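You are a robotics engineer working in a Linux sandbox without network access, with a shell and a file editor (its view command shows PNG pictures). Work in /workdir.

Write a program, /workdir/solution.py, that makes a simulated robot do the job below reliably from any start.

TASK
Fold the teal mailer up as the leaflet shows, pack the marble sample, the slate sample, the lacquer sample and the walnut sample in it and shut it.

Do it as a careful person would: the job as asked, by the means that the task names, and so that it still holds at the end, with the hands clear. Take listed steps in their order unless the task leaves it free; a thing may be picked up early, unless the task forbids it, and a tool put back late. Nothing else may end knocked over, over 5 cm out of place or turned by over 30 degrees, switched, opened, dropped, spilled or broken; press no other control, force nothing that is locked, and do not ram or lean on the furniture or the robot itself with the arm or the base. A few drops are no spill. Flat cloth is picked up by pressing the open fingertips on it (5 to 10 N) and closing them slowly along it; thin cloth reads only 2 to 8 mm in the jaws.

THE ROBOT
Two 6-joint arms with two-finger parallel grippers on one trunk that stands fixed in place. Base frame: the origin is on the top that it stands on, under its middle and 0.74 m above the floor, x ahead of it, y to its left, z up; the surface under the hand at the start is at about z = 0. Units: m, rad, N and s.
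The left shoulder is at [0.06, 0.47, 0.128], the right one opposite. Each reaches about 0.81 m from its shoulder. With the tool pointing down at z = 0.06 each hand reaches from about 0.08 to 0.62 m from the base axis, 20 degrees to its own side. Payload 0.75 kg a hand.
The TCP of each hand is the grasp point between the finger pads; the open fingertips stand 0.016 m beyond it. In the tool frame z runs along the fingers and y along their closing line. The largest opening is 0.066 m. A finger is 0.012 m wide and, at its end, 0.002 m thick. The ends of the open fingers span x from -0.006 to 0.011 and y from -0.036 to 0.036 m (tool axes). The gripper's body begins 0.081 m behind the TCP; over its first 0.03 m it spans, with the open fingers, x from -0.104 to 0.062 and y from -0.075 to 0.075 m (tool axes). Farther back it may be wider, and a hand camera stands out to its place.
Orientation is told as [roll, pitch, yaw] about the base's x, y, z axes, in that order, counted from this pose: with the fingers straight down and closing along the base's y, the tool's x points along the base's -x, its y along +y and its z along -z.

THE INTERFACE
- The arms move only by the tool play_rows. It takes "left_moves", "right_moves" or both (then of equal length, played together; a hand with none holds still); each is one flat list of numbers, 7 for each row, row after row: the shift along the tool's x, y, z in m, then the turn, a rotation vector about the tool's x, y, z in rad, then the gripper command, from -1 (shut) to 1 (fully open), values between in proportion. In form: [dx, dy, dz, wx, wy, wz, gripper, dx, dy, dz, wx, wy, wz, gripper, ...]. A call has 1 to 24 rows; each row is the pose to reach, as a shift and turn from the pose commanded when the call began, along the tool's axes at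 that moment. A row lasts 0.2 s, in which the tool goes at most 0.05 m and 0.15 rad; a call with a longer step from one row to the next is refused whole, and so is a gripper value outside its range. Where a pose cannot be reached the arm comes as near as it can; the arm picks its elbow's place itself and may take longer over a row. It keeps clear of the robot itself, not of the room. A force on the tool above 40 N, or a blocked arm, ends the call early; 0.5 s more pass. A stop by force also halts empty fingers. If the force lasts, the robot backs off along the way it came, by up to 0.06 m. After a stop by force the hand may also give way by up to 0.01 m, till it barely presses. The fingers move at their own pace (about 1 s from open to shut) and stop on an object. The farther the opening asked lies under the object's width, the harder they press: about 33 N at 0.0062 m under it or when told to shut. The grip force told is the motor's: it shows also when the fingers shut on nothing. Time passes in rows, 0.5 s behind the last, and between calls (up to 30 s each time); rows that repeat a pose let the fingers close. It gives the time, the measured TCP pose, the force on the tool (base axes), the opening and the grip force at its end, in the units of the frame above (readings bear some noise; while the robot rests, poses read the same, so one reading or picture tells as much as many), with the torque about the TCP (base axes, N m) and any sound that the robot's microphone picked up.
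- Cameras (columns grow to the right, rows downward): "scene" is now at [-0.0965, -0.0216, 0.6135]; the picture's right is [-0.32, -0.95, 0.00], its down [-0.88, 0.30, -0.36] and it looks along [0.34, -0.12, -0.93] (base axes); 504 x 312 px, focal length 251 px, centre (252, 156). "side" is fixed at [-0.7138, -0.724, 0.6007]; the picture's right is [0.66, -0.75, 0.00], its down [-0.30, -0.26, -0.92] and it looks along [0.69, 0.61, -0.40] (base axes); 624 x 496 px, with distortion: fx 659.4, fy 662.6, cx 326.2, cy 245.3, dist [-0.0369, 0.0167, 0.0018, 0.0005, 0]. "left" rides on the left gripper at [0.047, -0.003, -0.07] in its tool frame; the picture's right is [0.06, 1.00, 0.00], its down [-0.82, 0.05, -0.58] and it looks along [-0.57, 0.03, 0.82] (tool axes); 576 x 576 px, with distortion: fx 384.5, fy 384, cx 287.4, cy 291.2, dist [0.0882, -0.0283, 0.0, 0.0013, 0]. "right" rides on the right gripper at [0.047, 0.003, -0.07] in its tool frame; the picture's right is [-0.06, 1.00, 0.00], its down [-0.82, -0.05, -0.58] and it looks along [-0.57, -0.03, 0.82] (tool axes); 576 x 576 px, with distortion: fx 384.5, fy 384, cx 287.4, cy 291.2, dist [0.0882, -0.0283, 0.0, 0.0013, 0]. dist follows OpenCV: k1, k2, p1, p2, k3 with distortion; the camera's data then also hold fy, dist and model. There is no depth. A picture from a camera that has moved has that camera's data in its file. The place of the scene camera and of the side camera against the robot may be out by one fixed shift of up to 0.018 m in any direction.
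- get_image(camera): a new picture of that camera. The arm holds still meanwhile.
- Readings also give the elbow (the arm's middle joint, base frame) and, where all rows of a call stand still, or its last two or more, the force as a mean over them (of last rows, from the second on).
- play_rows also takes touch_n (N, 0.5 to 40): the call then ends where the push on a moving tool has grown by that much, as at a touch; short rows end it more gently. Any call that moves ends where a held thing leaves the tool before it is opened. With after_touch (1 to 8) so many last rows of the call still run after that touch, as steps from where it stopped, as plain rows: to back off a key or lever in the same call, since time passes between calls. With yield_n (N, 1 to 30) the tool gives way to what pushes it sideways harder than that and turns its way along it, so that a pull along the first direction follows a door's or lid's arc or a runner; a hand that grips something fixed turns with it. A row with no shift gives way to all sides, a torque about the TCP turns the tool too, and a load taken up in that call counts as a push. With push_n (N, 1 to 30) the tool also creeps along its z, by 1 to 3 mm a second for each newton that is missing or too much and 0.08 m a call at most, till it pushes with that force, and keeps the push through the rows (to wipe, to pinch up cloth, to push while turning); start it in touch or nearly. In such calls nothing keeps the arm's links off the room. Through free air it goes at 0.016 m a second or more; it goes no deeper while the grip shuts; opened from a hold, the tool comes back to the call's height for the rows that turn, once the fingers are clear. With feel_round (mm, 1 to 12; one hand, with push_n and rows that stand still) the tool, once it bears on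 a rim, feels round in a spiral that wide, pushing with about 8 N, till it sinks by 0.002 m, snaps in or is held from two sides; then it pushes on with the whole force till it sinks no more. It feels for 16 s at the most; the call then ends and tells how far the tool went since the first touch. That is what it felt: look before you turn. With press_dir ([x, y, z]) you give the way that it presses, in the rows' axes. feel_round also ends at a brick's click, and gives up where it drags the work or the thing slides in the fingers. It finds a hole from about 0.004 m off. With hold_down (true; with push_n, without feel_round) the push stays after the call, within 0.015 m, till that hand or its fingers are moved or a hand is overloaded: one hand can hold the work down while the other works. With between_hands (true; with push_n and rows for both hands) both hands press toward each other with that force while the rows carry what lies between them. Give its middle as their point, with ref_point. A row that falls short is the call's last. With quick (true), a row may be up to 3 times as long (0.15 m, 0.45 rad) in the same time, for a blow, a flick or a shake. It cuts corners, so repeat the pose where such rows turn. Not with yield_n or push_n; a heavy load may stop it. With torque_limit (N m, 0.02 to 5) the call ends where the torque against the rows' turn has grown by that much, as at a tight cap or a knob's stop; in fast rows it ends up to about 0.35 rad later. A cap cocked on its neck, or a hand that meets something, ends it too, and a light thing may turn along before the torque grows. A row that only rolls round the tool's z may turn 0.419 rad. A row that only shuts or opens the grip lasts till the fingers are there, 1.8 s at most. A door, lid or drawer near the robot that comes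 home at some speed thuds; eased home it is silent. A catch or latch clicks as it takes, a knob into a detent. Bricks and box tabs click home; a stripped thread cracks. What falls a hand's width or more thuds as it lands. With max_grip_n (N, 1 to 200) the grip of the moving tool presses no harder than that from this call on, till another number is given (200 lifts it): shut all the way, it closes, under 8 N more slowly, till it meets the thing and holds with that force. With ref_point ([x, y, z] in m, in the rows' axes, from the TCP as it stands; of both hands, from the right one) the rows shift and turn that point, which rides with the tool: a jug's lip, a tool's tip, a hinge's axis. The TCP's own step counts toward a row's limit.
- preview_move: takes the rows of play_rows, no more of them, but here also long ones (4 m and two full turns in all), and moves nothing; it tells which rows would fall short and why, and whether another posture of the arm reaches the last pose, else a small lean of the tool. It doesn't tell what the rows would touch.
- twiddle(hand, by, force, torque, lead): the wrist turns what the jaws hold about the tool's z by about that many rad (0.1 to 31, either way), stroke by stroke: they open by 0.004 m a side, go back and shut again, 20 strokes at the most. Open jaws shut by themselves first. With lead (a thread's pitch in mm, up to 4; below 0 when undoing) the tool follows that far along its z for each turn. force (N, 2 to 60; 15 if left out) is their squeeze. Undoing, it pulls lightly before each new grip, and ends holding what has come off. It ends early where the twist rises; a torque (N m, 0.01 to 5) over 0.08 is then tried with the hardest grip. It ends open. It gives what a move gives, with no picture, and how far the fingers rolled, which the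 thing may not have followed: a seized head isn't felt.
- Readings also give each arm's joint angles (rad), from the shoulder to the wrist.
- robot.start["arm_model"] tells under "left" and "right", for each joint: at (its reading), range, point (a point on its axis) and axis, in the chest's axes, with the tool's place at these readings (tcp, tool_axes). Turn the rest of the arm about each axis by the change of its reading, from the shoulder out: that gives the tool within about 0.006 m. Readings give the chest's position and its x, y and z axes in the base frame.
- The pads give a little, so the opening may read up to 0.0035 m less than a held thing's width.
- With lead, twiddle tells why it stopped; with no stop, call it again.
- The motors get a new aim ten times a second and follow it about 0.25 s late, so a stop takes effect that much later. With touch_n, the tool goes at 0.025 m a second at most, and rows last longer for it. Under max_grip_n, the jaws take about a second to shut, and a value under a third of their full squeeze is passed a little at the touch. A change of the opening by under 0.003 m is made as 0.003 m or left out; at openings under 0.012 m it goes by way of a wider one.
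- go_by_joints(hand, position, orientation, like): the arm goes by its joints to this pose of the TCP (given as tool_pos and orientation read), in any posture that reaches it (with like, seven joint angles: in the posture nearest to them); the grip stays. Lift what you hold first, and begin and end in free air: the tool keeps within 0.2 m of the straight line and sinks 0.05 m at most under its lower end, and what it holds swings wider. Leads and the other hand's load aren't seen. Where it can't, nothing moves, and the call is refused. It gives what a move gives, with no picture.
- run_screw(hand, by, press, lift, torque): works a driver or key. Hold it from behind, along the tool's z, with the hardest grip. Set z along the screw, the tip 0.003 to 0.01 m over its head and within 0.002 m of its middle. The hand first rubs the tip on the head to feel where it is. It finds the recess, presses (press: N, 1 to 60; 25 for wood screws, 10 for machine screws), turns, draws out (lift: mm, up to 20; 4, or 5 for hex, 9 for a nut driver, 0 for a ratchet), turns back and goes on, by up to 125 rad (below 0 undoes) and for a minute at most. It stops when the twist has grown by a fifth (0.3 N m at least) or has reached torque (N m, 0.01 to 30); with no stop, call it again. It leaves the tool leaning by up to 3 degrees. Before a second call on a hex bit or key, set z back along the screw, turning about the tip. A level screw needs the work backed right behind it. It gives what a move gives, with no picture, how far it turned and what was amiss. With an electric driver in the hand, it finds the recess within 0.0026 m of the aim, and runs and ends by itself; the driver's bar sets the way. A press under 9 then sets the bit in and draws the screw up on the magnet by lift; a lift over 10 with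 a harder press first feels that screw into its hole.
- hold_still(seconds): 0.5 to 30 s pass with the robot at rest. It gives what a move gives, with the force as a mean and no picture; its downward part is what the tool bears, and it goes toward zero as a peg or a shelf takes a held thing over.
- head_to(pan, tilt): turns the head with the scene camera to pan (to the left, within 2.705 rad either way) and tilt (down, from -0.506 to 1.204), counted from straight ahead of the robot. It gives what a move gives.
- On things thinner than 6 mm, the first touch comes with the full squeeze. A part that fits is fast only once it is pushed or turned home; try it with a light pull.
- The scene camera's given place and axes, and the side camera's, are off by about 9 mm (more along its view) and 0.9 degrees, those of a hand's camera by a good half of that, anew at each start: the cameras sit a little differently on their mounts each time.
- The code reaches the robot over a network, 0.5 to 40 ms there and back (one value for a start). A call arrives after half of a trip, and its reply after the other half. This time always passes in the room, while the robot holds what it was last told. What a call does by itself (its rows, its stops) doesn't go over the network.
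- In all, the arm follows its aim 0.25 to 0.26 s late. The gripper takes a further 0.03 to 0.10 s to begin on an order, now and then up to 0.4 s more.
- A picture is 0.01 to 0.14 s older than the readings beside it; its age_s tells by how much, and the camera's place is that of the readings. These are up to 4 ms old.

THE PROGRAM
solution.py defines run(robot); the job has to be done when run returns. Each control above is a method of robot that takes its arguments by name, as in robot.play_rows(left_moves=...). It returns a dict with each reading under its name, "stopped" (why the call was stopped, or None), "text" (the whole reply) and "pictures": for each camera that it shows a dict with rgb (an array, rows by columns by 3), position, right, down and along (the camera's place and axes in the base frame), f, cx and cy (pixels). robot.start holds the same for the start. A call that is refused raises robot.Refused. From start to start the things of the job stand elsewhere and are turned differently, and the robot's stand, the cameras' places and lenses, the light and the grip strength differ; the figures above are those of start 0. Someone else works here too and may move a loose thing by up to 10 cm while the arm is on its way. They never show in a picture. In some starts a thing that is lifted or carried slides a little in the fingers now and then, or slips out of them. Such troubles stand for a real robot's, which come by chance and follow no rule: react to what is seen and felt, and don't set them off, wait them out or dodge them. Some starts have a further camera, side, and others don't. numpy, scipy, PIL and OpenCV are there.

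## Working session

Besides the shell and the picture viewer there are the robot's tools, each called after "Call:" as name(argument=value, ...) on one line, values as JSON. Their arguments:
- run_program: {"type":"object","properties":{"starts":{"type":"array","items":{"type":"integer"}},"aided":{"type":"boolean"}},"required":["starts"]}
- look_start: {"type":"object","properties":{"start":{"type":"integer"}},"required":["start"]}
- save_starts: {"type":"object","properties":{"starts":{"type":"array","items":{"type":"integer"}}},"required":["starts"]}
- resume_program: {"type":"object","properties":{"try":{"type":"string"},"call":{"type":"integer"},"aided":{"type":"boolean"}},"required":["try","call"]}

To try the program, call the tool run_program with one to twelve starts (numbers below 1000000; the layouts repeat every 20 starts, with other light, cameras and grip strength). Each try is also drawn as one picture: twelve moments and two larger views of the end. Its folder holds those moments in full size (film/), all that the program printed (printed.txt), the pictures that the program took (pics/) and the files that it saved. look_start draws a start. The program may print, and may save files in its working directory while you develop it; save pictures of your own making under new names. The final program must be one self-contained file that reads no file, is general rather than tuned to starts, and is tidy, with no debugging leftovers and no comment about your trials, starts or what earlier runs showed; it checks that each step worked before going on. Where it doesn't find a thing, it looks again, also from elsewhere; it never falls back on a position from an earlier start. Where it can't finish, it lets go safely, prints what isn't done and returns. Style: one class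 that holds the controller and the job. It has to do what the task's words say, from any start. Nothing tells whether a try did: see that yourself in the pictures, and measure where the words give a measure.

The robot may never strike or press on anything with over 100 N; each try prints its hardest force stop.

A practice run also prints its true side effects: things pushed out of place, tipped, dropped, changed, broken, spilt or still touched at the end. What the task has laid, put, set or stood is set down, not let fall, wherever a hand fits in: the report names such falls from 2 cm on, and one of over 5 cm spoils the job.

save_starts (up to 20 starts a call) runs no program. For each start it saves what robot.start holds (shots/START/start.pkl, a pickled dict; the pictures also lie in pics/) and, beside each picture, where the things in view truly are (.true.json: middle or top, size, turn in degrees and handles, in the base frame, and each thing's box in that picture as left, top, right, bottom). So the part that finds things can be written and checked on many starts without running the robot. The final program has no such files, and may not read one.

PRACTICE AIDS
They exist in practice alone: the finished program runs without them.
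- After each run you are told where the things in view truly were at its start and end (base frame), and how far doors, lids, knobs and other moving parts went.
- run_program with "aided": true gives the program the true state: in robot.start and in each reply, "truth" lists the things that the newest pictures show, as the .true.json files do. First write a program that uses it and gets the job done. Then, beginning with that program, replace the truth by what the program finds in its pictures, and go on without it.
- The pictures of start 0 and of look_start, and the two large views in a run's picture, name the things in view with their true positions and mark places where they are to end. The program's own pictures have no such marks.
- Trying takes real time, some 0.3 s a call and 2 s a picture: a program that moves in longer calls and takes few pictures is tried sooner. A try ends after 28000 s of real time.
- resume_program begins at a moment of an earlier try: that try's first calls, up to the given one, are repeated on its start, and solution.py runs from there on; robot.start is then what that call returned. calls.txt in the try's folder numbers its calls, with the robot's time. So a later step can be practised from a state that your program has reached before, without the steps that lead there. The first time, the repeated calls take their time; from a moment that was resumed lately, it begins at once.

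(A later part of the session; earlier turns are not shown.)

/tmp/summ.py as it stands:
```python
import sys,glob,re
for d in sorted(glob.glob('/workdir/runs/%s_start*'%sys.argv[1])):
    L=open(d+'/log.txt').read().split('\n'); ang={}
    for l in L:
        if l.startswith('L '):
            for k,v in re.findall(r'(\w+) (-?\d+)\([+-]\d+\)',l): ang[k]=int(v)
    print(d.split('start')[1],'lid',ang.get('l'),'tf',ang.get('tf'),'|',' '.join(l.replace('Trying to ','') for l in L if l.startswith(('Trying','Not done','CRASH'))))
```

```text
truly, at the end (base frame, m): teal mailer middle [0.241, 0.067, 0.002], turned -91.0 degrees; marble sample middle [0.27, 0.105, 0.011], turned 89.0 degrees; teal mailer inside top [0.245, 0.067, 0.003], turned -91.0 degrees; slate sample middle [0.275, 0.033, 0.011], turned 178.0 degrees; lacquer sample middle [0.221, 0.104, 0.019], turned -91.0 degrees; walnut sample middle [0.22, 0.033, 0.011], turned 180.0 degrees; blue pyjama top middle [0.324, -0.4, 0.029], its own corners (two of the hem, then the upper outer ends) [[0.372, -0.42, 0.002], [0.306, -0.414, 0.001], [0.238, -0.42, 0.001], [0.389, -0.362, 0.001]], the middle of its top edge [0.269, -0.385, 0.022], 20% lying open; teal mailer left wall top middle [0.242, 0.162, 0.065], turned to 82.0 degrees (shut 90.0, open 0.0); teal mailer left back ear middle [0.275, 0.162, 0.031], turned to 89.6 degrees (shut 90.0, open 0.0); teal mailer left outer wall middle [0.242, 0.165, 0.033], turned to 89.6 degrees (shut 90.0, open 0.0); teal mailer left inner wall middle [0.242, 0.158, 0.034], turned to 97.2 degrees (shut 90.0, open 0.0); teal mailer left lid wing middle [0.242, 0.154, 0.039], turned to 89.1 degrees (shut 90.0, open 0.0); fingertip towel middle [0.28, 0.71, 0.023], its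 own corners [[0.336, 0.695, 0.003], [0.292, 0.608, 0.003], [0.227, 0.621, 0.003], [0.358, 0.745, 0.003]], 27% lying open; teal mailer left front ear middle [0.207, 0.162, 0.032], turned to 89.5 degrees (shut 90.0, open 0.0); fingertip towel middle [0.454, 0.679, 0.019], its own corners [[0.475, 0.755, 0.003], [0.546, 0.674, 0.003], [0.334, 0.617, 0.003], [0.465, 0.736, 0.029]], 33% lying open; sample board middle [0.224, -0.167, 0.005], turned -176.0 degrees
truly, parts that move: teal mailer right lid wing turns from 90 (shut) to 0 (open) degrees: 0 at the start, 0 to 157.3 on the way, 89.1 at the end; teal mailer lid turns from 90 (shut) to 0 (open) degrees: -0 at the start, -6 to 91 on the way, 91 at the end; teal mailer tuck flap turns from 90 (shut) to 0 (open) degrees: -0 at the start, -1.2 to 124.9 on the way, 88.6 at the end; teal mailer right back ear turns from 90 (shut) to 0 (open) degrees: 0 at the start, -36.4 to 156 on the way, 89.6 at the end; teal mailer back wall turns from 90 (shut) to 0 (open) degrees: -0 at the start, -0 to 149.7 on the way, 91.2 at the end; teal mailer left lid wing turns from 90 (shut) to 0 (open) degrees: 0 at the start, 0 to 156.2 on the way, 89.1 at the end; teal mailer right outer wall turns from 90 (shut) to 0 (open) degrees: 0 at the start, -0.1 to 90.7 on the way, 89.7 at the end; teal mailer right wall top turns from 90 (shut) to 0 (open) degrees: 0 at the start, -0.9 to 93.7 on the way, 79.4 at the end

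start 303: the program ran to its end; ended at 1173 s after 823 calls; force stops 1, the hardest at 40 N; side effects: none; picture: runs/090_start303/film.png
truly, at the start (base frame, m): teal mailer middle [0.12, 0.161, 0.002], turned -106.0 degrees; marble sample middle [0.151, -0.228, 0.014], turned 0.0 degrees; teal mailer inside top [0.124, 0.16, 0.003], turned -106.0 degrees; slate sample middle [0.233, -0.138, 0.014], turned 0.0 degrees; lacquer sample middle [0.229, -0.232, 0.014], turned -6.0 degrees; walnut sample middle [0.155, -0.135, 0.014], turned -6.0 degrees; mailer leaflet middle [0.522, 0.028, 0.133], turned -106.0 degrees; teal mailer tuck flap middle [0.382, 0.086, 0.002], turned to -0.0 degrees (shut 90.0, open 0.0); teal mailer lid middle [0.298, 0.11, 0.002], turned to -0.0 degrees (shut 90.0, open 0.0); teal mailer right lid wing middle [0.268, 0.004, 0.002], turned to 0.0 degrees (shut 90.0, open 0.0); teal mailer left lid wing middle [0.329, 0.216, 0.002], turned to 0.0 degrees (shut 90.0, open 0.0); teal mailer back wall middle [0.21, 0.135, 0.002], turned to -0.0 degrees (shut 90.0, open 0.0); blue pyjama top middle [0.324, -0.4, 0.029], its own corners (two of the hem, then the upper outer ends) [[0.372, -0.42, 0.002], [0.306, -0.414, 0.001], [0.238, -0.42, 0.001], [0.389, -0.362, 0.001]], the middle of its top edge [0.269, -0.385, 0.022], 20% lying open; teal mailer right back ear middle [0.175, 0.018, 0.002], turned to 0.0 degrees (shut 90.0, open 0.0); teal mailer left back ear middle [0.242, 0.253, 0.002], turned to 0.0 degrees (shut 90.0, open 0.0); sample board middle [0.192, -0.183, 0.005], turned -3.0 degrees
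truly, at the end (base frame, m): teal mailer middle [0.235, 0.067, 0.002], turned -90.0 degrees; marble sample middle [0.269, 0.107, 0.011], turned 1.0 degrees; teal mailer inside top [0.239, 0.067, 0.003], turned -90.0 degrees; slate sample middle [0.273, 0.033, 0.011], turned 0.0 degrees; lacquer sample middle [0.215, 0.103, 0.011], turned 1.0 degrees; walnut sample middle [0.217, 0.031, 0.011], turned 2.0 degrees; blue pyjama top middle [0.324, -0.4, 0.029], its own corners (two of the hem, then the upper outer ends) [[0.372, -0.42, 0.002], [0.306, -0.414, 0.001], [0.238, -0.42, 0.001], [0.389, -0.362, 0.001]], the middle of its top edge [0.269, -0.385, 0.022], 20% lying open; teal mailer left wall top middle [0.235, 0.163, 0.065], turned to 82.0 degrees (shut 90.0, open 0.0); teal mailer left back ear middle [0.268, 0.162, 0.031], turned to 89.6 degrees (shut 90.0, open 0.0); teal mailer left outer wall middle [0.235, 0.166, 0.033], turned to 89.6 degrees (shut 90.0, open 0.0); teal mailer left inner wall middle [0.235, 0.159, 0.034], turned to 97.3 degrees (shut 90.0, open 0.0); teal mailer left lid wing middle [0.235, 0.155, 0.039], turned to 89.1 degrees (shut 90.0, open 0.0); fingertip towel middle [0.28, 0.71, 0.023], its own corners [[0.336, 0.695, 0.003], [0.292, 0.608, 0.003], [0.227, 0.621, 0.003], [0.358, 0.745, 0.003]], 27% lying open; teal mailer left front ear middle [0.2, 0.162, 0.032], turned to 89.5 degrees (shut 90.0, open 0.0); fingertip towel middle [0.454, 0.679, 0.019], its own corners [[0.475, 0.755, 0.003], [0.546, 0.674, 0.003], [0.334, 0.617, 0.003], [0.464, 0.736, 0.029]], 33% lying open; sample board middle [0.193, -0.183, 0.005], turned -3.0 degrees
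truly, parts that move: teal mailer tuck flap turns from 90 (shut) to 0 (open) degrees: -0 at the start, -1.1 to 121.1 on the way, 88.6 at the end; teal mailer lid turns from 90 (shut) to 0 (open) degrees: -0 at the start, -5.8 to 91.1 on the way, 91 at the end; teal mailer right lid wing turns from 90 (shut) to 0 (open) degrees: 0 at the start, 0 to 157.1 on the way, 89.1 at the end; teal mailer left lid wing turns from 90 (shut) to 0 (open) degrees: 0 at the start, 0 to 155.7 on the way, 89.1 at the end; teal mailer back wall turns from 90 (shut) to 0 (open) degrees: -0 at the start, -0 to 149.3 on the way, 91.2 at the end; teal mailer right back ear turns from 90 (shut) to 0 (open) degrees: 0 at the start, -35 to 152.3 on the way, 89.6 at the end; teal mailer left back ear turns from 90 (shut) to 0 (open) degrees: 0 at the start, -15.6 to 153.5 on the way, 89.6 at the end; teal mailer right outer wall turns from 90 (shut) to 0 (open) degrees: 0 at the start, -0.1 to 91.2 on the way, 89.6 at the end

start 304: the program ran to its end; ended at 1138 s after 838 calls; force stops 0; side effects: none; picture: runs/090_start304/film.png
truly, at the start (base frame, m): teal mailer middle [0.047, 0.176, 0.002], turned -113.0 degrees; marble sample middle [0.229, -0.119, 0.014], turned 174.0 degrees; teal mailer inside top [0.051, 0.175, 0.003], turned -113.0 degrees; slate sample middle [0.137, -0.2, 0.014], turned 174.0 degrees; lacquer sample middle [0.151, -0.108, 0.014], turned 168.0 degrees; walnut sample middle [0.214, -0.212, 0.014], turned 168.0 degrees; mailer leaflet middle [0.471, 0.101, 0.133], turned -85.0 degrees; teal mailer tuck flap middle [0.299, 0.072, 0.002], turned to -0.0 degrees (shut 90.0, open 0.0); teal mailer left lid wing middle [0.261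, 0.207, 0.002], turned to 0.0 degrees (shut 90.0, open 0.0); teal mailer lid middle [0.218, 0.105, 0.002], turned to -0.0 degrees (shut 90.0, open 0.0); sample board middle [0.183, -0.16, 0.005], turned 171.0 degrees; teal mailer left back ear middle [0.179, 0.254, 0.002], turned to 0.0 degrees (shut 90.0, open 0.0); teal mailer back wall middle [0.133, 0.141, 0.002], turned to -0.0 degrees (shut 90.0, open 0.0); blue pyjama top middle [0.274, -0.4, 0.029], its own corners (two of the hem, then the upper outer ends) [[0.322, -0.42, 0.002], [0.256, -0.414, 0.001], [0.188, -0.42, 0.001], [0.339, -0.362, 0.001]], the middle of its top edge [0.219, -0.385, 0.022], 20% lying open; teal mailer right lid wing middle [0.176, 0.003, 0.002], turned to 0.0 degrees (shut 90.0, open 0.0); teal mailer right back ear middle [0.085, 0.028, 0.002], turned to 0.0 degrees (shut 90.0, open 0.0)
truly, at the end (base frame, m): teal mailer middle [0.247, 0.074, 0.002], turned -91.0 degrees; marble sample middle [0.285, 0.113, 0.011], turned -2.0 degrees; teal mailer inside top [0.251, 0.074, 0.003], turned -91.0 degrees; slate sample middle [0.286, 0.041, 0.011], turned 179.0 degrees; lacquer sample middle [0.23, 0.112, 0.011], turned -91.0 degrees; walnut sample middle [0.23, 0.039, 0.011], turned -1.0 degrees; blue pyjama top middle [0.274, -0.4, 0.029], its own corners (two of the hem, then the upper outer ends) [[0.322, -0.42, 0.002], [0.256, -0.414, 0.001], [0.188, -0.42, 0.001], [0.339, -0.362, 0.001]], the middle of its top edge [0.219, -0.385, 0.022], 20% lying open; teal mailer left wall top middle [0.249, 0.169, 0.065], turned to 81.6 degrees (shut 90.0, open 0.0); fingertip towel middle [0.404, 0.679, 0.019], its own corners [[0.425, 0.755, 0.003], [0.496, 0.674, 0.003], [0.284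, 0.617, 0.003], [0.415, 0.736, 0.029]], 33% lying open; teal mailer left back ear middle [0.282, 0.169, 0.031], turned to 89.6 degrees (shut 90.0, open 0.0); teal mailer left outer wall middle [0.249, 0.173, 0.033], turned to 89.6 degrees (shut 90.0, open 0.0); teal mailer left inner wall middle [0.249, 0.166, 0.035], turned to 97.7 degrees (shut 90.0, open 0.0); teal mailer left lid wing middle [0.249, 0.162, 0.039], turned to 89.1 degrees (shut 90.0, open 0.0); fingertip towel middle [0.23, 0.71, 0.023], its own corners [[0.286, 0.695, 0.003], [0.242, 0.608, 0.003], [0.177, 0.621, 0.003], [0.308, 0.745, 0.003]], 27% lying open; teal mailer left front ear middle [0.215, 0.17, 0.032], turned to 89.5 degrees (shut 90.0, open 0.0); sample board middle [0.183, -0.16, 0.005], turned 171.0 degrees
truly, parts that move: teal mailer tuck flap turns from 90 (shut) to 0 (open) degrees: -0 at the start, -1.2 to 119.8 on the way, 88.6 at the end; teal mailer left lid wing turns from 90 (shut) to 0 (open) degrees: 0 at the start, 0 to 156.3 on the way, 89.1 at the end; teal mailer lid turns from 90 (shut) to 0 (open) degrees: -0 at the start, -6 to 91.1 on the way, 91 at the end; teal mailer left back ear turns from 90 (shut) to 0 (open) degrees: 0 at the start, -15.9 to 154 on the way, 89.6 at the end; teal mailer back wall turns from 90 (shut) to 0 (open) degrees: -0 at the start, -0 to 149.5 on the way, 91.2 at the end; teal mailer right lid wing turns from 90 (shut) to 0 (open) degrees: 0 at the start, 0 to 157.2 on the way, 89.1 at the end; teal mailer right back ear turns from 90 (shut) to 0 (open) degrees: 0 at the start, -35.7 to 155.4 on the way, 89.6 at the end; teal mailer right outer wall turns from 90 (shut) to 0 (open) degrees: 0 at the start, -0.1 to 90.7 on the way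, 89.6 at the end

start 305: the program ran to its end; ended at 1129 s after 823 calls; force stops 0; side effects: none; picture: runs/090_start305/film.png
truly, at the start (base frame, m): teal mailer middle [0.035, 0.182, 0.002], turned -72.0 degrees; marble sample middle [0.161, -0.223, 0.014], turned 9.0 degrees; teal mailer inside top [0.039, 0.183, 0.003], turned -72.0 degrees; slate sample middle [0.229, -0.121, 0.014], turned 9.0 degrees; lacquer sample middle [0.239, -0.215, 0.014], turned 3.0 degrees; walnut sample middle [0.151, -0.129, 0.014], turned 3.0 degrees; teal mailer right lid wing middle [0.246, 0.134, 0.002], turned to 0.0 degrees (shut 90.0, open 0.0); mailer leaflet middle [0.544, 0.041, 0.133], turned -90.0 degrees; teal mailer tuck flap middle [0.294, 0.266, 0.002], turned to -0.0 degrees (shut 90.0, open 0.0); teal mailer right back ear middle [0.16, 0.094, 0.002], turned to 0.0 degrees (shut 90.0, open 0.0); teal mailer lid middle [0.211, 0.239, 0.002], turned to -0.0 degrees (shut 90.0, open 0.0); sample board middle [0.195, -0.172, 0.005], turned 6.0 degrees; teal mailer back wall middle [0.124, 0.21, 0.002], turned to -0.0 degrees (shut 90.0, open 0.0); blue pyjama top middle [0.324, -0.4, 0.029], its own corners (two of the hem, then the upper outer ends) [[0.372, -0.42, 0.002], [0.306, -0.414, 0.001], [0.238, -0.42, 0.001], [0.389, -0.362, 0.001]], the middle of its top edge [0.269, -0.385, 0.022], 20% lying open; teal mailer right wall top middle [0.086, 0.025, 0.002], turned to 0.0 degrees (shut 90.0, open 0.0); teal mailer right outer wall middle [0.076, 0.058, 0.002], turned to 0.0 degrees (shut 90.0, open 0.0)
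truly, at the end (base frame, m): teal mailer middle [0.238, 0.073, 0.002], turned -91.0 degrees; marble sample middle [0.273, 0.113, 0.011], turned -1.0 degrees; teal mailer inside top [0.242, 0.073, 0.003], turned -91.0 degrees; slate sample middle [0.276, 0.037, 0.011], turned 0.0 degrees; lacquer sample middle [0.221, 0.109, 0.011], turned 0.0 degrees; walnut sample middle [0.216, 0.038, 0.011], turned -1.0 degrees; blue pyjama top middle [0.324, -0.4, 0.029], its own corners (two of the hem, then the upper outer ends) [[0.372, -0.42, 0.002], [0.306, -0.414, 0.001], [0.238, -0.42, 0.001], [0.389, -0.362, 0.001]], the middle of its top edge [0.269, -0.385, 0.022], 20% lying open; teal mailer left wall top middle [0.24, 0.168, 0.065], turned to 89.5 degrees (shut 90.0, open 0.0); fingertip towel middle [0.28, 0.71, 0.023], its own corners [[0.336, 0.695, 0.003], [0.292, 0.608, 0.003], [0.227, 0.621, 0.003], [0.358, 0.745, 0.003]], 27% lying open; teal mailer left back ear middle [0.273, 0.167, 0.031], turned to 89.6 degrees (shut 90.0, open 0.0); teal mailer left outer wall middle [0.24, 0.171, 0.033], turned to 89.6 degrees (shut 90.0, open 0.0); teal mailer left inner wall middle [0.24, 0.164, 0.034], turned to 89.9 degrees (shut 90.0, open 0.0); teal mailer left lid wing middle [0.24, 0.16, 0.039], turned to 89.1 degrees (shut 90.0, open 0.0); fingertip towel middle [0.454, 0.679, 0.019], its own corners [[0.475, 0.755, 0.003], [0.546, 0.674, 0.003], [0.334, 0.617, 0.003], [0.464, 0.736, 0.029]], 33% lying open; teal mailer left front ear middle [0.206, 0.169, 0.032], turned to 89.5 degrees (shut 90.0, open 0.0); sample board middle [0.195, -0.172, 0.005], turned 6.0 degrees
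truly, parts that move: teal mailer right lid wing turns from 90 (shut) to 0 (open) degrees: 0 at the start, 0 to 156.2 on the way, 89.1 at the end; teal mailer tuck flap turns from 90 (shut) to 0 (open) degrees: -0 at the start, -1.2 to 119.8 on the way, 88.6 at the end; teal mailer right back ear turns from 90 (shut) to 0 (open) degrees: 0 at the start, -34.3 to 154.7 on the way, 89.6 at the end; teal mailer lid turns from 90 (shut) to 0 (open) degrees: -0 at the start, -5.6 to 91.1 on the way, 91 at the end; teal mailer back wall turns from 90 (shut) to 0 (open) degrees: -0 at the start, -0 to 149.2 on the way, 91.2 at the end; teal mailer right wall top turns from 90 (shut) to 0 (open) degrees: 0 at the start, 0 to 98.2 on the way, 81.4 at the end; teal mailer right outer wall turns from 90 (shut) to 0 (open) degrees: 0 at the start, -0.1 to 90.7 on the way, 89.6 at the end; teal mailer front wall turns from 90 (shut) to 0 (open) degrees: 0 at the start, 0 to 148.2 on the way, 89.2 at the end

start 306: the program ran to its end; ended at 1335 s after 984 calls; force stops 5, the hardest at 48 N; side effects: none; picture: runs/090_start306/film.png
truly, at the start (base frame, m): teal mailer middle [0.119, 0.174, 0.002], turned -118.0 degrees; marble sample middle [0.074, -0.129, 0.014], turned -96.0 degrees; teal mailer inside top [0.123, 0.172, 0.003], turned -118.0 degrees; slate sample middle [0.154, -0.221, 0.014], turned -96.0 degrees; lacquer sample middle [0.061, -0.206, 0.014], turned -102.0 degrees; walnut sample middle [0.167, -0.144, 0.014], turned -102.0 degrees; blue pyjama top middle [0.324, -0.4, 0.029], its own corners (two of the hem, then the upper outer ends) [[0.372, -0.42, 0.002], [0.306, -0.414, 0.001], [0.238, -0.42, 0.001], [0.389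, -0.362, 0.001]], the middle of its top edge [0.269, -0.385, 0.022], 20% lying open; teal mailer tuck flap middle [0.359, 0.046, 0.002], turned to -0.0 degrees (shut 90.0, open 0.0); teal mailer lid middle [0.282, 0.087, 0.002], turned to -0.0 degrees (shut 90.0, open 0.0); mailer leaflet middle [0.524, 0.154, 0.133], turned -90.0 degrees; teal mailer left lid wing middle [0.335, 0.184, 0.002], turned to 0.0 degrees (shut 90.0, open 0.0); teal mailer back wall middle [0.202, 0.13, 0.002], turned to -0.0 degrees (shut 90.0, open 0.0); teal mailer right lid wing middle [0.231, -0.011, 0.002], turned to 0.0 degrees (shut 90.0, open 0.0); teal mailer left back ear middle [0.258, 0.239, 0.002], turned to 0.0 degrees (shut 90.0, open 0.0); teal mailer right back ear middle [0.143, 0.023, 0.002], turned to 0.0 degrees (shut 90.0, open 0.0); teal mailer left outer wall middle [0.18, 0.289, 0.002], turned to 0.0 degrees (shut 90.0, open 0.0)
truly, at the end (base frame, m): teal mailer middle [0.236, 0.07, 0.002], turned -89.0 degrees; marble sample middle [0.272, 0.108, 0.011], turned 3.0 degrees; teal mailer inside top [0.24, 0.07, 0.003], turned -89.0 degrees; slate sample middle [0.271, 0.036, 0.011], turned 179.0 degrees; lacquer sample middle [0.218, 0.104, 0.011], turned 2.0 degrees; walnut sample middle [0.215, 0.034, 0.011], turned 1.0 degrees; blue pyjama top middle [0.324, -0.4, 0.029], its own corners (two of the hem, then the upper outer ends) [[0.372, -0.42, 0.002], [0.306, -0.414, 0.001], [0.238, -0.42, 0.001], [0.389, -0.362, 0.001]], the middle of its top edge [0.269, -0.385, 0.022], 20% lying open; teal mailer left wall top middle [0.234, 0.165, 0.065], turned to 80.7 degrees (shut 90.0, open 0.0); fingertip towel middle [0.28, 0.71, 0.023], its own corners [[0.336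, 0.695, 0.003], [0.292, 0.608, 0.003], [0.227, 0.621, 0.003], [0.358, 0.745, 0.003]], 27% lying open; teal mailer left back ear middle [0.268, 0.166, 0.031], turned to 89.6 degrees (shut 90.0, open 0.0); teal mailer left outer wall middle [0.234, 0.169, 0.033], turned to 89.6 degrees (shut 90.0, open 0.0); fingertip towel middle [0.454, 0.679, 0.019], its own corners [[0.475, 0.755, 0.003], [0.546, 0.674, 0.003], [0.334, 0.617, 0.003], [0.465, 0.736, 0.029]], 33% lying open; teal mailer left inner wall middle [0.234, 0.162, 0.035], turned to 98.5 degrees (shut 90.0, open 0.0); teal mailer left lid wing middle [0.235, 0.158, 0.039], turned to 89.1 degrees (shut 90.0, open 0.0); teal mailer left front ear middle [0.2, 0.165, 0.032], turned to 89.5 degrees (shut 90.0, open 0.0); mailer leaflet middle [0.524, 0.154, 0.133], turned -90.0 degrees
truly, parts that move: teal mailer tuck flap turns from 90 (shut) to 0 (open) degrees: -0 at the start, -1.2 to 123.8 on the way, 88.6 at the end; teal mailer lid turns from 90 (shut) to 0 (open) degrees: -0 at the start, -6.1 to 91 on the way, 91 at the end; teal mailer left lid wing turns from 90 (shut) to 0 (open) degrees: 0 at the start, 0 to 155.8 on the way, 89.1 at the end; teal mailer back wall turns from 90 (shut) to 0 (open) degrees: -0 at the start, -0 to 149.5 on the way, 91.2 at the end; teal mailer right lid wing turns from 90 (shut) to 0 (open) degrees: 0 at the start, 0 to 154.7 on the way, 89.1 at the end; teal mailer left back ear turns from 90 (shut) to 0 (open) degrees: 0 at the start, -16.1 to 153.2 on the way, 89.6 at the end; teal mailer right back ear turns from 90 (shut) to 0 (open) degrees: 0 at the start, -35.1 to 154.1 on the way, 89.6 at the end; teal mailer left outer wall turns from 90 (shut) to 0 (open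) degrees: 0 at the start, 0 to 91.1 on the way, 89.6 at the end

start 309: the program ran to its end; ended at 1169 s after 812 calls; force stops 2, the hardest at 40 N; side effects: none; picture: runs/090_start309/film.png
truly, at the start (base frame, m): teal mailer middle [0.108, 0.172, 0.002], turned -79.0 degrees; marble sample middle [0.089, -0.131, 0.014], turned -77.0 degrees; teal mailer inside top [0.112, 0.173, 0.003], turned -79.0 degrees; slate sample middle [0.195, -0.192, 0.014], turned -77.0 degrees; lacquer sample middle [0.102, -0.208, 0.014], turned -83.0 degrees; walnut sample middle [0.182, -0.116, 0.014], turned -83.0 degrees; teal mailer right lid wing middle [0.312, 0.099, 0.002], turned to 0.0 degrees (shut 90.0, open 0.0); mailer leaflet middle [0.55, 0.104, 0.133], turned -99.0 degrees; teal mailer right back ear middle [0.222, 0.07, 0.002], turned to 0.0 degrees (shut 90.0, open 0.0); teal mailer lid middle [0.289, 0.208, 0.002], turned to -0.0 degrees (shut 90.0, open 0.0); teal mailer tuck flap middle [0.376, 0.224, 0.002], turned to -0.0 degrees (shut 90.0, open 0.0); teal mailer back wall middle [0.2, 0.19, 0.002], turned to -0.0 degrees (shut 90.0, open 0.0); teal mailer right wall top middle [0.14, 0.01, 0.002], turned to 0.0 degrees (shut 90.0, open 0.0); teal mailer right outer wall middle [0.134, 0.044, 0.002], turned to 0.0 degrees (shut 90.0, open 0.0); teal mailer right inner wall middle [0.147, -0.023, 0.002], turned to 0.0 degrees (shut 90.0, open 0.0); sample board middle [0.142, -0.162, 0.005], turned -80.0 degrees
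truly, at the end (base frame, m): teal mailer middle [0.239, 0.068, 0.002], turned -90.0 degrees; marble sample middle [0.273, 0.107, 0.011], turned 179.0 degrees; teal mailer inside top [0.243, 0.068, 0.003], turned -90.0 degrees; slate sample middle [0.277, 0.034, 0.011], turned -2.0 degrees; lacquer sample middle [0.216, 0.104, 0.011], turned 180.0 degrees; walnut sample middle [0.221, 0.034, 0.011], turned 0.0 degrees; blue pyjama top middle [0.324, -0.4, 0.029], its own corners (two of the hem, then the upper outer ends) [[0.372, -0.42, 0.002], [0.306, -0.414, 0.001], [0.238, -0.42, 0.001], [0.389, -0.362, 0.001]], the middle of its top edge [0.269, -0.385, 0.022], 20% lying open; teal mailer left wall top middle [0.239, 0.164, 0.065], turned to 81.7 degrees (shut 90.0, open 0.0); fingertip towel middle [0.28, 0.71, 0.023], its own corners [[0.336, 0.695, 0.003], [0.292, 0.608, 0.003], [0.227, 0.621, 0.003], [0.358, 0.745, 0.003]], 27% lying open; teal mailer left back ear middle [0.272, 0.163, 0.031], turned to 89.6 degrees (shut 90.0, open 0.0); teal mailer left outer wall middle [0.239, 0.167, 0.033], turned to 89.6 degrees (shut 90.0, open 0.0); teal mailer left inner wall middle [0.239, 0.16, 0.035], turned to 97.6 degrees (shut 90.0, open 0.0); fingertip towel middle [0.454, 0.679, 0.019], its own corners [[0.475, 0.755, 0.003], [0.546, 0.674, 0.003], [0.334, 0.617, 0.003], [0.464, 0.736, 0.029]], 33% lying open; teal mailer left lid wing middle [0.239, 0.156, 0.039], turned to 89.1 degrees (shut 90.0, open 0.0); teal mailer left front ear middle [0.205, 0.164, 0.032], turned to 89.5 degrees (shut 90.0, open 0.0); sample board middle [0.142, -0.161, 0.005], turned -80.0 degrees
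truly, parts that move: teal mailer right lid wing turns from 90 (shut) to 0 (open) degrees: 0 at the start, 0 to 155.6 on the way, 89.1 at the end; teal mailer right back ear turns from 90 (shut) to 0 (open) degrees: 0 at the start, -36.3 to 156.3 on the way, 89.6 at the end; teal mailer lid turns from 90 (shut) to 0 (open) degrees: -0 at the start, -6.3 to 91 on the way, 91 at the end; teal mailer tuck flap turns from 90 (shut) to 0 (open) degrees: -0 at the start, -1.3 to 121.1 on the way, 88.6 at the end; teal mailer back wall turns from 90 (shut) to 0 (open) degrees: -0 at the start, -0 to 149.9 on the way, 91.2 at the end; teal mailer right wall top turns from 90 (shut) to 0 (open) degrees: 0 at the start, 0 to 96.3 on the way, 87.2 at the end; teal mailer right outer wall turns from 90 (shut) to 0 (open) degrees: 0 at the start, -0.1 to 91.2 on the way, 89.6 at the end; teal mailer right inner wall turns from 90 (shut) to 0 (open) degrees: 0 at the start, 0 to 124.5 on the way, 92.1 at the end

start 311: the program ran to its end; ended at 1188 s after 864 calls; force stops 1, the hardest at 40 N; side effects: none; picture: runs/090_start311/film.png
truly, at the start (base frame, m): teal mailer middle [0.132, 0.177, 0.002], turned -106.0 degrees; marble sample middle [0.065, -0.29, 0.014], turned -20.0 degrees; teal mailer inside top [0.136, 0.175, 0.003], turned -106.0 degrees; slate sample middle [0.174, -0.235, 0.014], turned -20.0 degrees; lacquer sample middle [0.137, -0.321, 0.014], turned -26.0 degrees; walnut sample middle [0.102, -0.204, 0.014], turned -26.0 degrees; teal mailer right lid wing middle [0.279, 0.018, 0.002], turned to 0.0 degrees (shut 90.0, open 0.0); teal mailer right back ear middle [0.186, 0.033, 0.002], turned to 0.0 degrees (shut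 90.0, open 0.0); teal mailer lid middle [0.309, 0.125, 0.002], turned to -0.0 degrees (shut 90.0, open 0.0); teal mailer tuck flap middle [0.393, 0.1, 0.002], turned to -0.0 degrees (shut 90.0, open 0.0); teal mailer back wall middle [0.221, 0.15, 0.002], turned to -0.0 degrees (shut 90.0, open 0.0); blue pyjama top middle [0.324, -0.4, 0.029], its own corners (two of the hem, then the upper outer ends) [[0.372, -0.42, 0.002], [0.306, -0.414, 0.001], [0.238, -0.42, 0.001], [0.389, -0.362, 0.001]], the middle of its top edge [0.269, -0.385, 0.022], 20% lying open; teal mailer right outer wall middle [0.095, 0.052, 0.002], turned to 0.0 degrees (shut 90.0, open 0.0); teal mailer right wall top middle [0.086, 0.018, 0.002], turned to 0.0 degrees (shut 90.0, open 0.0); teal mailer right inner wall middle [0.076, -0.015, 0.002], turned to 0.0 degrees (shut 90.0, open 0.0); mailer leaflet middle [0.557, 0.12, 0.133], turned -100.0 degrees
truly, at the end (base frame, m): teal mailer middle [0.234, 0.064, 0.002], turned -91.0 degrees; marble sample middle [0.27, 0.099, 0.011], turned 179.0 degrees; teal mailer inside top [0.238, 0.064, 0.003], turned -91.0 degrees; slate sample middle [0.27, 0.027, 0.011], turned 0.0 degrees; lacquer sample middle [0.213, 0.1, 0.011], turned 89.0 degrees; walnut sample middle [0.212, 0.028, 0.011], turned 179.0 degrees; blue pyjama top middle [0.324, -0.4, 0.029], its own corners (two of the hem, then the upper outer ends) [[0.372, -0.42, 0.002], [0.306, -0.414, 0.001], [0.238, -0.42, 0.001], [0.389, -0.362, 0.001]], the middle of its top edge [0.269, -0.385, 0.022], 20% lying open; teal mailer left wall top middle [0.234, 0.16, 0.065], turned to 81.7 degrees (shut 90.0, open 0.0); sample board middle [0.12, -0.261, 0.005], turned -23.0 degrees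; teal mailer left back ear middle [0.268, 0.159, 0.031], turned to 89.6 degrees (shut 90.0, open 0.0); teal mailer left outer wall middle [0.234, 0.163, 0.033], turned to 89.6 degrees (shut 90.0, open 0.0); fingertip towel middle [0.28, 0.71, 0.023], its own corners [[0.336, 0.695, 0.003], [0.292, 0.608, 0.003], [0.227, 0.621, 0.003], [0.358, 0.745, 0.003]], 27% lying open; teal mailer left inner wall middle [0.234, 0.156, 0.035], turned to 97.6 degrees (shut 90.0, open 0.0); teal mailer left lid wing middle [0.235, 0.152, 0.039], turned to 89.1 degrees (shut 90.0, open 0.0); fingertip towel middle [0.454, 0.679, 0.019], its own corners [[0.475, 0.755, 0.003], [0.546, 0.674, 0.003], [0.334, 0.617, 0.003], [0.465, 0.736, 0.029]], 33% lying open; teal mailer left front ear middle [0.2, 0.16, 0.032], turned to 89.5 degrees (shut 90.0, open 0.0)
truly, parts that move: teal mailer right lid wing turns from 90 (shut) to 0 (open) degrees: 0 at the start, 0 to 157.2 on the way, 89.1 at the end; teal mailer right back ear turns from 90 (shut) to 0 (open) degrees: 0 at the start, -36.9 to 155.6 on the way, 89.6 at the end; teal mailer lid turns from 90 (shut) to 0 (open) degrees: -0 at the start, -7 to 91.4 on the way, 91.4 at the end; teal mailer tuck flap turns from 90 (shut) to 0 (open) degrees: -0 at the start, -1.8 to 125.3 on the way, 88.1 at the end; teal mailer back wall turns from 90 (shut) to 0 (open) degrees: -0 at the start, -0 to 150 on the way, 90.8 at the end; teal mailer right outer wall turns from 90 (shut) to 0 (open) degrees: 0 at the start, -0.1 to 91.1 on the way, 89.6 at the end; teal mailer right wall top turns from 90 (shut) to 0 (open) degrees: 0 at the start, -0.1 to 99.2 on the way, 80.7 at the end; teal mailer right inner wall turns from 90 (shut) to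 0 (open) degrees: 0 at the start, 0 to 120.6 on the way, 98.5 at the end

start 313: the program ran to its end; ended at 1133 s after 801 calls; force stops 0; side effects: none; picture: runs/090_start313/film.png
truly, at the start (base frame, m): teal mailer middle [0.139, 0.148, 0.002], turned -106.0 degrees; marble sample middle [0.068, -0.225, 0.014], turned -120.0 degrees; teal mailer inside top [0.143, 0.147, 0.003], turned -106.0 degrees; slate sample middle [0.104, -0.341, 0.014], turned -120.0 degrees; lacquer sample middle [0.025, -0.29, 0.014], turned -126.0 degrees; walnut sample middle [0.147, -0.276, 0.014], turned -126.0 degrees; blue pyjama top middle [0.324, -0.4, 0.029], its own corners (two of the hem, then the upper outer ends) [[0.372, -0.42, 0.002], [0.306, -0.414, 0.001], [0.238, -0.42, 0.001], [0.389, -0.362, 0.001]], the middle of its top edge [0.269, -0.385, 0.022], 20% lying open; fingertip towel middle [0.454, 0.679, 0.019], its own corners [[0.475, 0.755, 0.003], [0.546, 0.674, 0.003], [0.334, 0.617, 0.003], [0.465, 0.736, 0.029]], 33% lying open; teal mailer left inner wall middle [0.193, 0.34, 0.002], turned to 0.0 degrees (shut 90.0, open 0.0); fingertip towel middle [0.28, 0.71, 0.023], its own corners [[0.336, 0.695, 0.003], [0.292, 0.608, 0.003], [0.227, 0.621, 0.003], [0.358, 0.745, 0.003]], 27% lying open; teal mailer left back ear middle [0.261, 0.241, 0.002], turned to 0.0 degrees (shut 90.0, open 0.0); teal mailer left wall top middle [0.184, 0.307, 0.002], turned to 0.0 degrees (shut 90.0, open 0.0); teal mailer left lid wing middle [0.348, 0.204, 0.002], turned to 0.0 degrees (shut 90.0, open 0.0); sample board middle [0.086, -0.283, 0.005], turned -123.0 degrees; teal mailer left outer wall middle [0.174, 0.273, 0.002], turned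 to 0.0 degrees (shut 90.0, open 0.0); teal mailer left front ear middle [0.084, 0.29, 0.002], turned to -0.0 degrees (shut 90.0, open 0.0)
truly, at the end (base frame, m): teal mailer middle [0.24, 0.068, 0.002], turned -90.0 degrees; marble sample middle [0.279, 0.105, 0.011], turned 0.0 degrees; teal mailer inside top [0.244, 0.068, 0.003], turned -90.0 degrees; slate sample middle [0.278, 0.032, 0.011], turned -2.0 degrees; lacquer sample middle [0.222, 0.105, 0.011], turned 0.0 degrees; walnut sample middle [0.221, 0.031, 0.011], turned 0.0 degrees; blue pyjama top middle [0.324, -0.4, 0.029], its own corners (two of the hem, then the upper outer ends) [[0.372, -0.42, 0.002], [0.306, -0.414, 0.001], [0.238, -0.42, 0.001], [0.389, -0.362, 0.001]], the middle of its top edge [0.269, -0.385, 0.022], 20% lying open; teal mailer left wall top middle [0.24, 0.163, 0.065], turned to 81.2 degrees (shut 90.0, open 0.0); teal mailer left back ear middle [0.273, 0.163, 0.031], turned to 89.6 degrees (shut 90.0, open 0.0); teal mailer left outer wall middle [0.24, 0.166, 0.033], turned to 89.6 degrees (shut 90.0, open 0.0); fingertip towel middle [0.28, 0.71, 0.023], its own corners [[0.336, 0.695, 0.003], [0.292, 0.608, 0.003], [0.227, 0.621, 0.003], [0.358, 0.745, 0.003]], 27% lying open; teal mailer left inner wall middle [0.24, 0.159, 0.035], turned to 98.0 degrees (shut 90.0, open 0.0); teal mailer left lid wing middle [0.24, 0.155, 0.039], turned to 89.1 degrees (shut 90.0, open 0.0); sample board middle [0.086, -0.283, 0.005], turned -123.0 degrees; fingertip towel middle [0.454, 0.679, 0.019], its own corners [[0.475, 0.755, 0.003], [0.546, 0.674, 0.003], [0.334, 0.617, 0.003], [0.465, 0.736, 0.029]], 33% lying open; teal mailer left front ear middle [0.206, 0.163, 0.032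], turned to 89.5 degrees (shut 90.0, open 0.0)
truly, parts that move: teal mailer left inner wall turns from 90 (shut) to 0 (open) degrees: 0 at the start, 0 to 118.5 on the way, 98 at the end; teal mailer left back ear turns from 90 (shut) to 0 (open) degrees: 0 at the start, -14.3 to 156.3 on the way, 89.6 at the end; teal mailer left wall top turns from 90 (shut) to 0 (open) degrees: 0 at the start, -0.3 to 98.3 on the way, 81.2 at the end; teal mailer left lid wing turns from 90 (shut) to 0 (open) degrees: 0 at the start, 0 to 156.5 on the way, 89.1 at the end; teal mailer left outer wall turns from 90 (shut) to 0 (open) degrees: 0 at the start, -0.1 to 90.5 on the way, 89.6 at the end; teal mailer left front ear turns from 90 (shut) to 0 (open) degrees: -0 at the start, -37.3 to 148.2 on the way, 89.5 at the end; teal mailer right back ear turns from 90 (shut) to 0 (open) degrees: 0 at the start, -33.2 to 155.9 on the way, 89.6 at the end; teal mailer right outer wall turns from 90 (shut) to 0 (open) degrees: 0 at the start, -0.1 to 91 on the way, 89.6 at the end

start 316: the program ran to its end; ended at 1128 s after 802 calls; force stops 0; side effects: none; picture: runs/090_start316/film.png
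truly, at the start (base frame, m): teal mailer middle [0.149, 0.155, 0.002], turned -102.0 degrees; marble sample middle [0.028, -0.331, 0.014], turned -3.0 degrees; teal mailer inside top [0.153, 0.154, 0.003], turned -102.0 degrees; slate sample middle [0.115, -0.245, 0.014], turned -3.0 degrees; lacquer sample middle [0.106, -0.339, 0.014], turned -9.0 degrees; walnut sample middle [0.038, -0.237, 0.014], turned -9.0 degrees; blue pyjama top middle [0.324, -0.4, 0.029], its own corners (two of the hem, then the upper outer ends) [[0.372, -0.42, 0.002], [0.306, -0.414, 0.001], [0.238, -0.42, 0.001], [0.389, -0.362, 0.001]], the middle of its top edge [0.269, -0.385, 0.022], 20% lying open; fingertip towel middle [0.454, 0.679, 0.019], its own corners [[0.475, 0.755, 0.003], [0.546, 0.674, 0.003], [0.334, 0.617, 0.003], [0.465, 0.736, 0.029]], 33% lying open; teal mailer left inner wall middle [0.191, 0.35, 0.002], turned to 0.0 degrees (shut 90.0, open 0.0); fingertip towel middle [0.28, 0.71, 0.023], its own corners [[0.336, 0.695, 0.003], [0.292, 0.608, 0.003], [0.227, 0.621, 0.003], [0.358, 0.745, 0.003]], 27% lying open; teal mailer left lid wing middle [0.354, 0.224, 0.002], turned to 0.0 degrees (shut 90.0, open 0.0); teal mailer left back ear middle [0.265, 0.256, 0.002], turned to 0.0 degrees (shut 90.0, open 0.0); teal mailer left wall top middle [0.184, 0.316, 0.002], turned to 0.0 degrees (shut 90.0, open 0.0); teal mailer left outer wall middle [0.177, 0.282, 0.002], turned to 0.0 degrees (shut 90.0, open 0.0); sample board middle [0.072, -0.288, 0.005], turned -6.0 degrees; mailer leaflet middle [0.557, 0.135, 0.133], turned -79.0 degrees
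truly, at the end (base frame, m): teal mailer middle [0.243, 0.073, 0.002], turned -91.0 degrees; marble sample middle [0.278, 0.11, 0.011], turned 91.0 degrees; teal mailer inside top [0.247, 0.073, 0.003], turned -91.0 degrees; slate sample middle [0.282, 0.037, 0.011], turned 179.0 degrees; lacquer sample middle [0.224, 0.11, 0.011], turned 92.0 degrees; walnut sample middle [0.222, 0.037, 0.011], turned 0.0 degrees; blue pyjama top middle [0.324, -0.4, 0.029], its own corners (two of the hem, then the upper outer ends) [[0.372, -0.42, 0.002], [0.306, -0.414, 0.001], [0.238, -0.42, 0.001], [0.389, -0.362, 0.001]], the middle of its top edge [0.269, -0.385, 0.022], 20% lying open; teal mailer left wall top middle [0.244, 0.168, 0.065], turned to 81.1 degrees (shut 90.0, open 0.0); teal mailer left back ear middle [0.278, 0.168, 0.031], turned to 89.6 degrees (shut 90.0, open 0.0); teal mailer left outer wall middle [0.244, 0.172, 0.033], turned to 89.6 degrees (shut 90.0, open 0.0); teal mailer left inner wall middle [0.244, 0.165, 0.035], turned to 98.1 degrees (shut 90.0, open 0.0); fingertip towel middle [0.28, 0.71, 0.023], its own corners [[0.336, 0.695, 0.003], [0.292, 0.608, 0.003], [0.227, 0.621, 0.003], [0.358, 0.745, 0.003]], 27% lying open; teal mailer left lid wing middle [0.244, 0.161, 0.039], turned to 89.1 degrees (shut 90.0, open 0.0); teal mailer left front ear middle [0.21, 0.169, 0.032], turned to 89.5 degrees (shut 90.0, open 0.0); fingertip towel middle [0.454, 0.679, 0.019], its own corners [[0.475, 0.755, 0.003], [0.546, 0.674, 0.003], [0.334, 0.617, 0.003], [0.465, 0.736, 0.029]], 33% lying open; sample board middle [0.072, -0.288, 0.005], turned -6.0 degrees
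truly, parts that move: teal mailer left inner wall turns from 90 (shut) to 0 (open) degrees: 0 at the start, 0 to 122.4 on the way, 98.1 at the end; teal mailer left lid wing turns from 90 (shut) to 0 (open) degrees: 0 at the start, 0 to 156.3 on the way, 89.1 at the end; teal mailer left back ear turns from 90 (shut) to 0 (open) degrees: 0 at the start, -16 to 153.8 on the way, 89.6 at the end; teal mailer left wall top turns from 90 (shut) to 0 (open) degrees: 0 at the start, -0.3 to 98.2 on the way, 81.1 at the end; teal mailer left outer wall turns from 90 (shut) to 0 (open) degrees: 0 at the start, -0.1 to 90.5 on the way, 89.6 at the end; teal mailer right back ear turns from 90 (shut) to 0 (open) degrees: 0 at the start, -35.3 to 156.2 on the way, 89.6 at the end; teal mailer back wall turns from 90 (shut) to 0 (open) degrees: -0 at the start, -0 to 149.5 on the way, 91.2 at the end; teal mailer right outer wall turns from 90 (shut) to 0 (open) degrees: 0 at the start, -0.1 to 90.6 on the way, 89.6 at the end

start 318: the program ran to its end; ended at 1152 s after 815 calls; force stops 0; side effects: none; picture: runs/090_start318/film.png
truly, at the start (base frame, m): teal mailer middle [0.113, 0.184, 0.002], turned -77.0 degrees; marble sample middle [0.263, -0.21, 0.014], turned 105.0 degrees; teal mailer inside top [0.116, 0.185, 0.003], turned -77.0 degrees; slate sample middle [0.155, -0.153, 0.014], turned 105.0 degrees; lacquer sample middle [0.247, -0.134, 0.014], turned 99.0 degrees; walnut sample middle [0.171, -0.229, 0.014], turned 99.0 degrees; teal mailer right lid wing middle [0.319, 0.12, 0.002], turned to 0.0 degrees (shut 90.0, open 0.0); teal mailer right back ear middle [0.23, 0.086, 0.002], turned to 0.0 degrees (shut 90.0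, open 0.0); teal mailer lid middle [0.292, 0.227, 0.002], turned to -0.0 degrees (shut 90.0, open 0.0); sample board middle [0.209, -0.181, 0.005], turned 102.0 degrees; blue pyjama top middle [0.324, -0.4, 0.029], its own corners (two of the hem, then the upper outer ends) [[0.372, -0.42, 0.002], [0.306, -0.414, 0.001], [0.238, -0.42, 0.001], [0.389, -0.362, 0.001]], the middle of its top edge [0.269, -0.385, 0.022], 20% lying open; teal mailer tuck flap middle [0.377, 0.247, 0.002], turned to -0.0 degrees (shut 90.0, open 0.0); mailer leaflet middle [0.552, 0.213, 0.133], turned -89.0 degrees; teal mailer back wall middle [0.203, 0.206, 0.002], turned to -0.0 degrees (shut 90.0, open 0.0); teal mailer right wall top middle [0.151, 0.024, 0.002], turned to 0.0 degrees (shut 90.0, open 0.0); teal mailer right outer wall middle [0.143, 0.058, 0.002], turned to 0.0 degrees (shut 90.0, open 0.0)
truly, at the end (base frame, m): teal mailer middle [0.234, 0.071, 0.002], turned -92.0 degrees; marble sample middle [0.273, 0.109, 0.011], turned -3.0 degrees; teal mailer inside top [0.238, 0.071, 0.003], turned -92.0 degrees; slate sample middle [0.271, 0.034, 0.011], turned -3.0 degrees; lacquer sample middle [0.213, 0.11, 0.011], turned -2.0 degrees; walnut sample middle [0.211, 0.036, 0.011], turned -2.0 degrees; blue pyjama top middle [0.324, -0.4, 0.029], its own corners (two of the hem, then the upper outer ends) [[0.372, -0.42, 0.002], [0.306, -0.414, 0.001], [0.238, -0.42, 0.001], [0.389, -0.362, 0.001]], the middle of its top edge [0.269, -0.385, 0.022], 20% lying open; teal mailer left wall top middle [0.238, 0.166, 0.065], turned to 80.9 degrees (shut 90.0, open 0.0); teal mailer left outer wall middle [0.239, 0.17, 0.033], turned to 89.6 degrees (shut 90.0, open 0.0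); teal mailer left back ear middle [0.272, 0.165, 0.031], turned to 89.6 degrees (shut 90.0, open 0.0); fingertip towel middle [0.28, 0.71, 0.023], its own corners [[0.336, 0.695, 0.003], [0.292, 0.608, 0.003], [0.227, 0.621, 0.003], [0.358, 0.745, 0.003]], 27% lying open; teal mailer left inner wall middle [0.238, 0.162, 0.035], turned to 98.3 degrees (shut 90.0, open 0.0); teal mailer left lid wing middle [0.239, 0.158, 0.039], turned to 89.1 degrees (shut 90.0, open 0.0); teal mailer left front ear middle [0.204, 0.168, 0.032], turned to 89.5 degrees (shut 90.0, open 0.0); fingertip towel middle [0.454, 0.679, 0.019], its own corners [[0.475, 0.755, 0.003], [0.546, 0.674, 0.003], [0.334, 0.617, 0.003], [0.464, 0.736, 0.029]], 33% lying open; sample board middle [0.209, -0.181, 0.005], turned 102.0 degrees
truly, parts that move: teal mailer right lid wing turns from 90 (shut) to 0 (open) degrees: 0 at the start, 0 to 154 on the way, 89.1 at the end; teal mailer right back ear turns from 90 (shut) to 0 (open) degrees: 0 at the start, -35.3 to 154.7 on the way, 89.6 at the end; teal mailer lid turns from 90 (shut) to 0 (open) degrees: -0 at the start, -6.3 to 91.5 on the way, 91.5 at the end; teal mailer tuck flap turns from 90 (shut) to 0 (open) degrees: -0 at the start, -2.2 to 121.1 on the way, 88.1 at the end; teal mailer back wall turns from 90 (shut) to 0 (open) degrees: -0 at the start, -0 to 149.5 on the way, 90.7 at the end; teal mailer right wall top turns from 90 (shut) to 0 (open) degrees: 0 at the start, -0.8 to 87.1 on the way, 86.8 at the end; teal mailer right outer wall turns from 90 (shut) to 0 (open) degrees: 0 at the start, -0.1 to 90.5 on the way, 89.6 at the end; teal mailer front wall turns from 90 (shut) to 0 (open) degrees: 0 at the start, 0 to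 151.8 on the way, 89.3 at the end
```

```bash
cd /workdir; python3 /tmp/kn2.py 090; python3 /tmp/summ.py 090; grep -h "Trying to\|Not done\|packed and shut" runs/090_start*/log.txt | sort | uniq -c
```

```text
090_306 l bz  1.0 i0 -17 ev -1.9 z10 -1.2 v45  3.3 z45 -1.2 F17 z70 -10.4 w 23.4 22.8 28.3 37.2 => t1 i-17 
090_302 r bz  3.5 i0 36 ev -3.5 z10  0.3 v45  0.7 z45  0.1 F17 z70 -5.2 w 23.5 24.6 30.5 36.1 => t79 i62 
090_318 r bz  0.0 i0 36 ev  1.4 z10  0.4 v45 -2.4 z45 -0.6 F14 z70 -6.8 w 23.9 23.9 32.0 37.3 => t81 i60 
090_306 r bz -0.5 i0 32 ev  0.9 z10  0.2 v45 -0.7 z45 -0.4 F15 z70 -6.4 w 23.7 24.8 30.4 36.0 => t90 i52 
090_300 l bz  0.5 i0 34 ev  3.0 z10  0.1 v45  1.8 z45  0.9 F20 z70 -3.1 w 23.8 24.9 30.7 39.7 => t98 i46 
090_300 r bz  1.0 i0 34 ev  0.5 z10  1.6 v45 -1.7 z45  0.6 F14 z70 -5.7 w 23.8 24.6 30.4 36.0 => t98 i47 
090_301 l bz  0.3 i0 37 ev  3.5 z10  0.5 v45  0.3 z45  1.2 F19 z70 -4.0 w 24.1 24.6 30.9 47.3 => t98 i45 
090_301 r bz -0.2 i0 35 ev -2.7 z10 -0.2 v45  0.3 z45  0.0 F18 z70 -4.2 w 23.7 25.0 30.9 36.3 => t98 i48 
090_302 l bz -0.4 i0 33 ev  3.3 z10 -1.1 v45  2.6 z45 -0.1 F20 z70 -3.4 w 23.5 24.4 30.2 35.6 => t98 i46 
090_303 l bz -0.9 i0 36 ev  6.0 z10 -0.2 v45  0.9 z45  1.0 F19 z70 -3.9 w 24.0 25.0 30.8 38.2 => t98 i50 
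090_304 l bz  0.7 i0 33 ev -2.9 z10 -0.5 v45  3.1 z45  0.5 F20 z70 -2.8 w 23.4 24.2 29.6 39.0 => t98 i45 
090_304 r bz  0.4 i0 37 ev  2.8 z10  0.0 v45 -1.8 z45 -2.1 F14 z70 -6.3 w 23.8 24.6 30.0 35.9 => t98 i48 
090_305 l bz  0.1 i0 34 ev  1.1 z10  1.3 v45 -0.8 z45 -0.1 F19 z70  0.2 w 23.9 25.2 32.5 40.6 => t98 i48 
090_305 r bz  0.4 i0 35 ev -0.7 z10 -0.1 v45 -1.4 z45 -1.4 F12 z70 -6.8 w 25.5 25.5 31.7 39.3 => t98 i44 
090_309 l bz  0.1 i0 35 ev  1.2 z10  0.6 v45 -0.6 z45  1.2 F16 z70 -1.8 w 24.2 25.0 30.4 40.2 => t98 i49 
090_311 l bz  0.6 i0 37 ev  2.7 z10  0.3 v45  3.2 z45  1.1 F20 z70 -2.1 w 23.8 24.6 30.2 35.9 => t98 i48 
090_313 l bz -0.2 i0 35 ev  2.3 z10  0.3 v45  0.4 z45  0.7 F18 z70 -4.3 w 24.4 25.2 33.1 40.6 => t98 i47 
090_313 r bz  1.1 i0 33 ev -2.2 z10  1.4 v45 -0.8 z45 -0.4 F15 z70 -5.7 w 23.8 25.8 32.5 39.7 => t98 i44 
090_316 l bz  0.1 i0 34 ev  0.9 z10  0.1 v45 -0.8 z45  1.0 F19 z70 -2.7 w 24.1 24.8 30.8 36.4 => t98 i46 
090_316 r bz  0.1 i0 36 ev  0.3 z10  0.9 v45 -1.3 z45 -0.5 F13 z70 -6.6 w 23.8 24.6 29.6 39.4 => t98 i45 
090_318 l bz  0.6 i0 32 ev -1.3 z10  0.1 v45 -1.1 z45  0.5 F17 z70 -3.5 w 23.8 24.8 30.7 36.3 => t98 i47 
090_309 r bz  1.7 i0 35 ev -1.1 z10  0.5 v45 -0.1 z45 -1.8 F15 z70 -0.1 w 23.4 24.2 28.1 35.5 => t80 i30 !
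090_303 r bz -0.2 i0 35 ev -5.2 z10 -0.9 v45  0.9 z45 -2.2 F15 z70 -1.8 w 23.6 24.0 30.4 37.2 => t82 i25 !
090_311 r bz  0.5 i0 25 ev -3.8 z10 -0.5 v45  1.8 z45 -1.1 F19 z70 -1.2 w 23.2 23.9 28.1 36.2 => t92 i36 !
300 lid None tf 56 | 
301 lid None tf 55 | 
302 lid None tf 55 | 
303 lid None tf 55 | 
304 lid None tf 56 | shut the lid: the lid does not stay shut.
305 lid None tf 55 | 
306 lid None tf 56 | fold the left wall: the left hand has run into something. fold the left wall: the tabs of the left wall have not clicked.
309 lid None tf 56 | 
311 lid None tf 56 | pack the marble sample: the sample has slipped out of the fingers.
313 lid None tf 55 | 
316 lid None tf 55 | 
318 lid None tf 55 | 
     12 The mailer is packed and shut.
      1 Trying to fold the left wall: the left hand has run into something.
      1 Trying to fold the left wall: the tabs of the left wall have not clicked.
      1 Trying to pack the marble sample: the sample has slipped out of the fingers.
      1 Trying to shut the lid: the lid does not stay shut.
```

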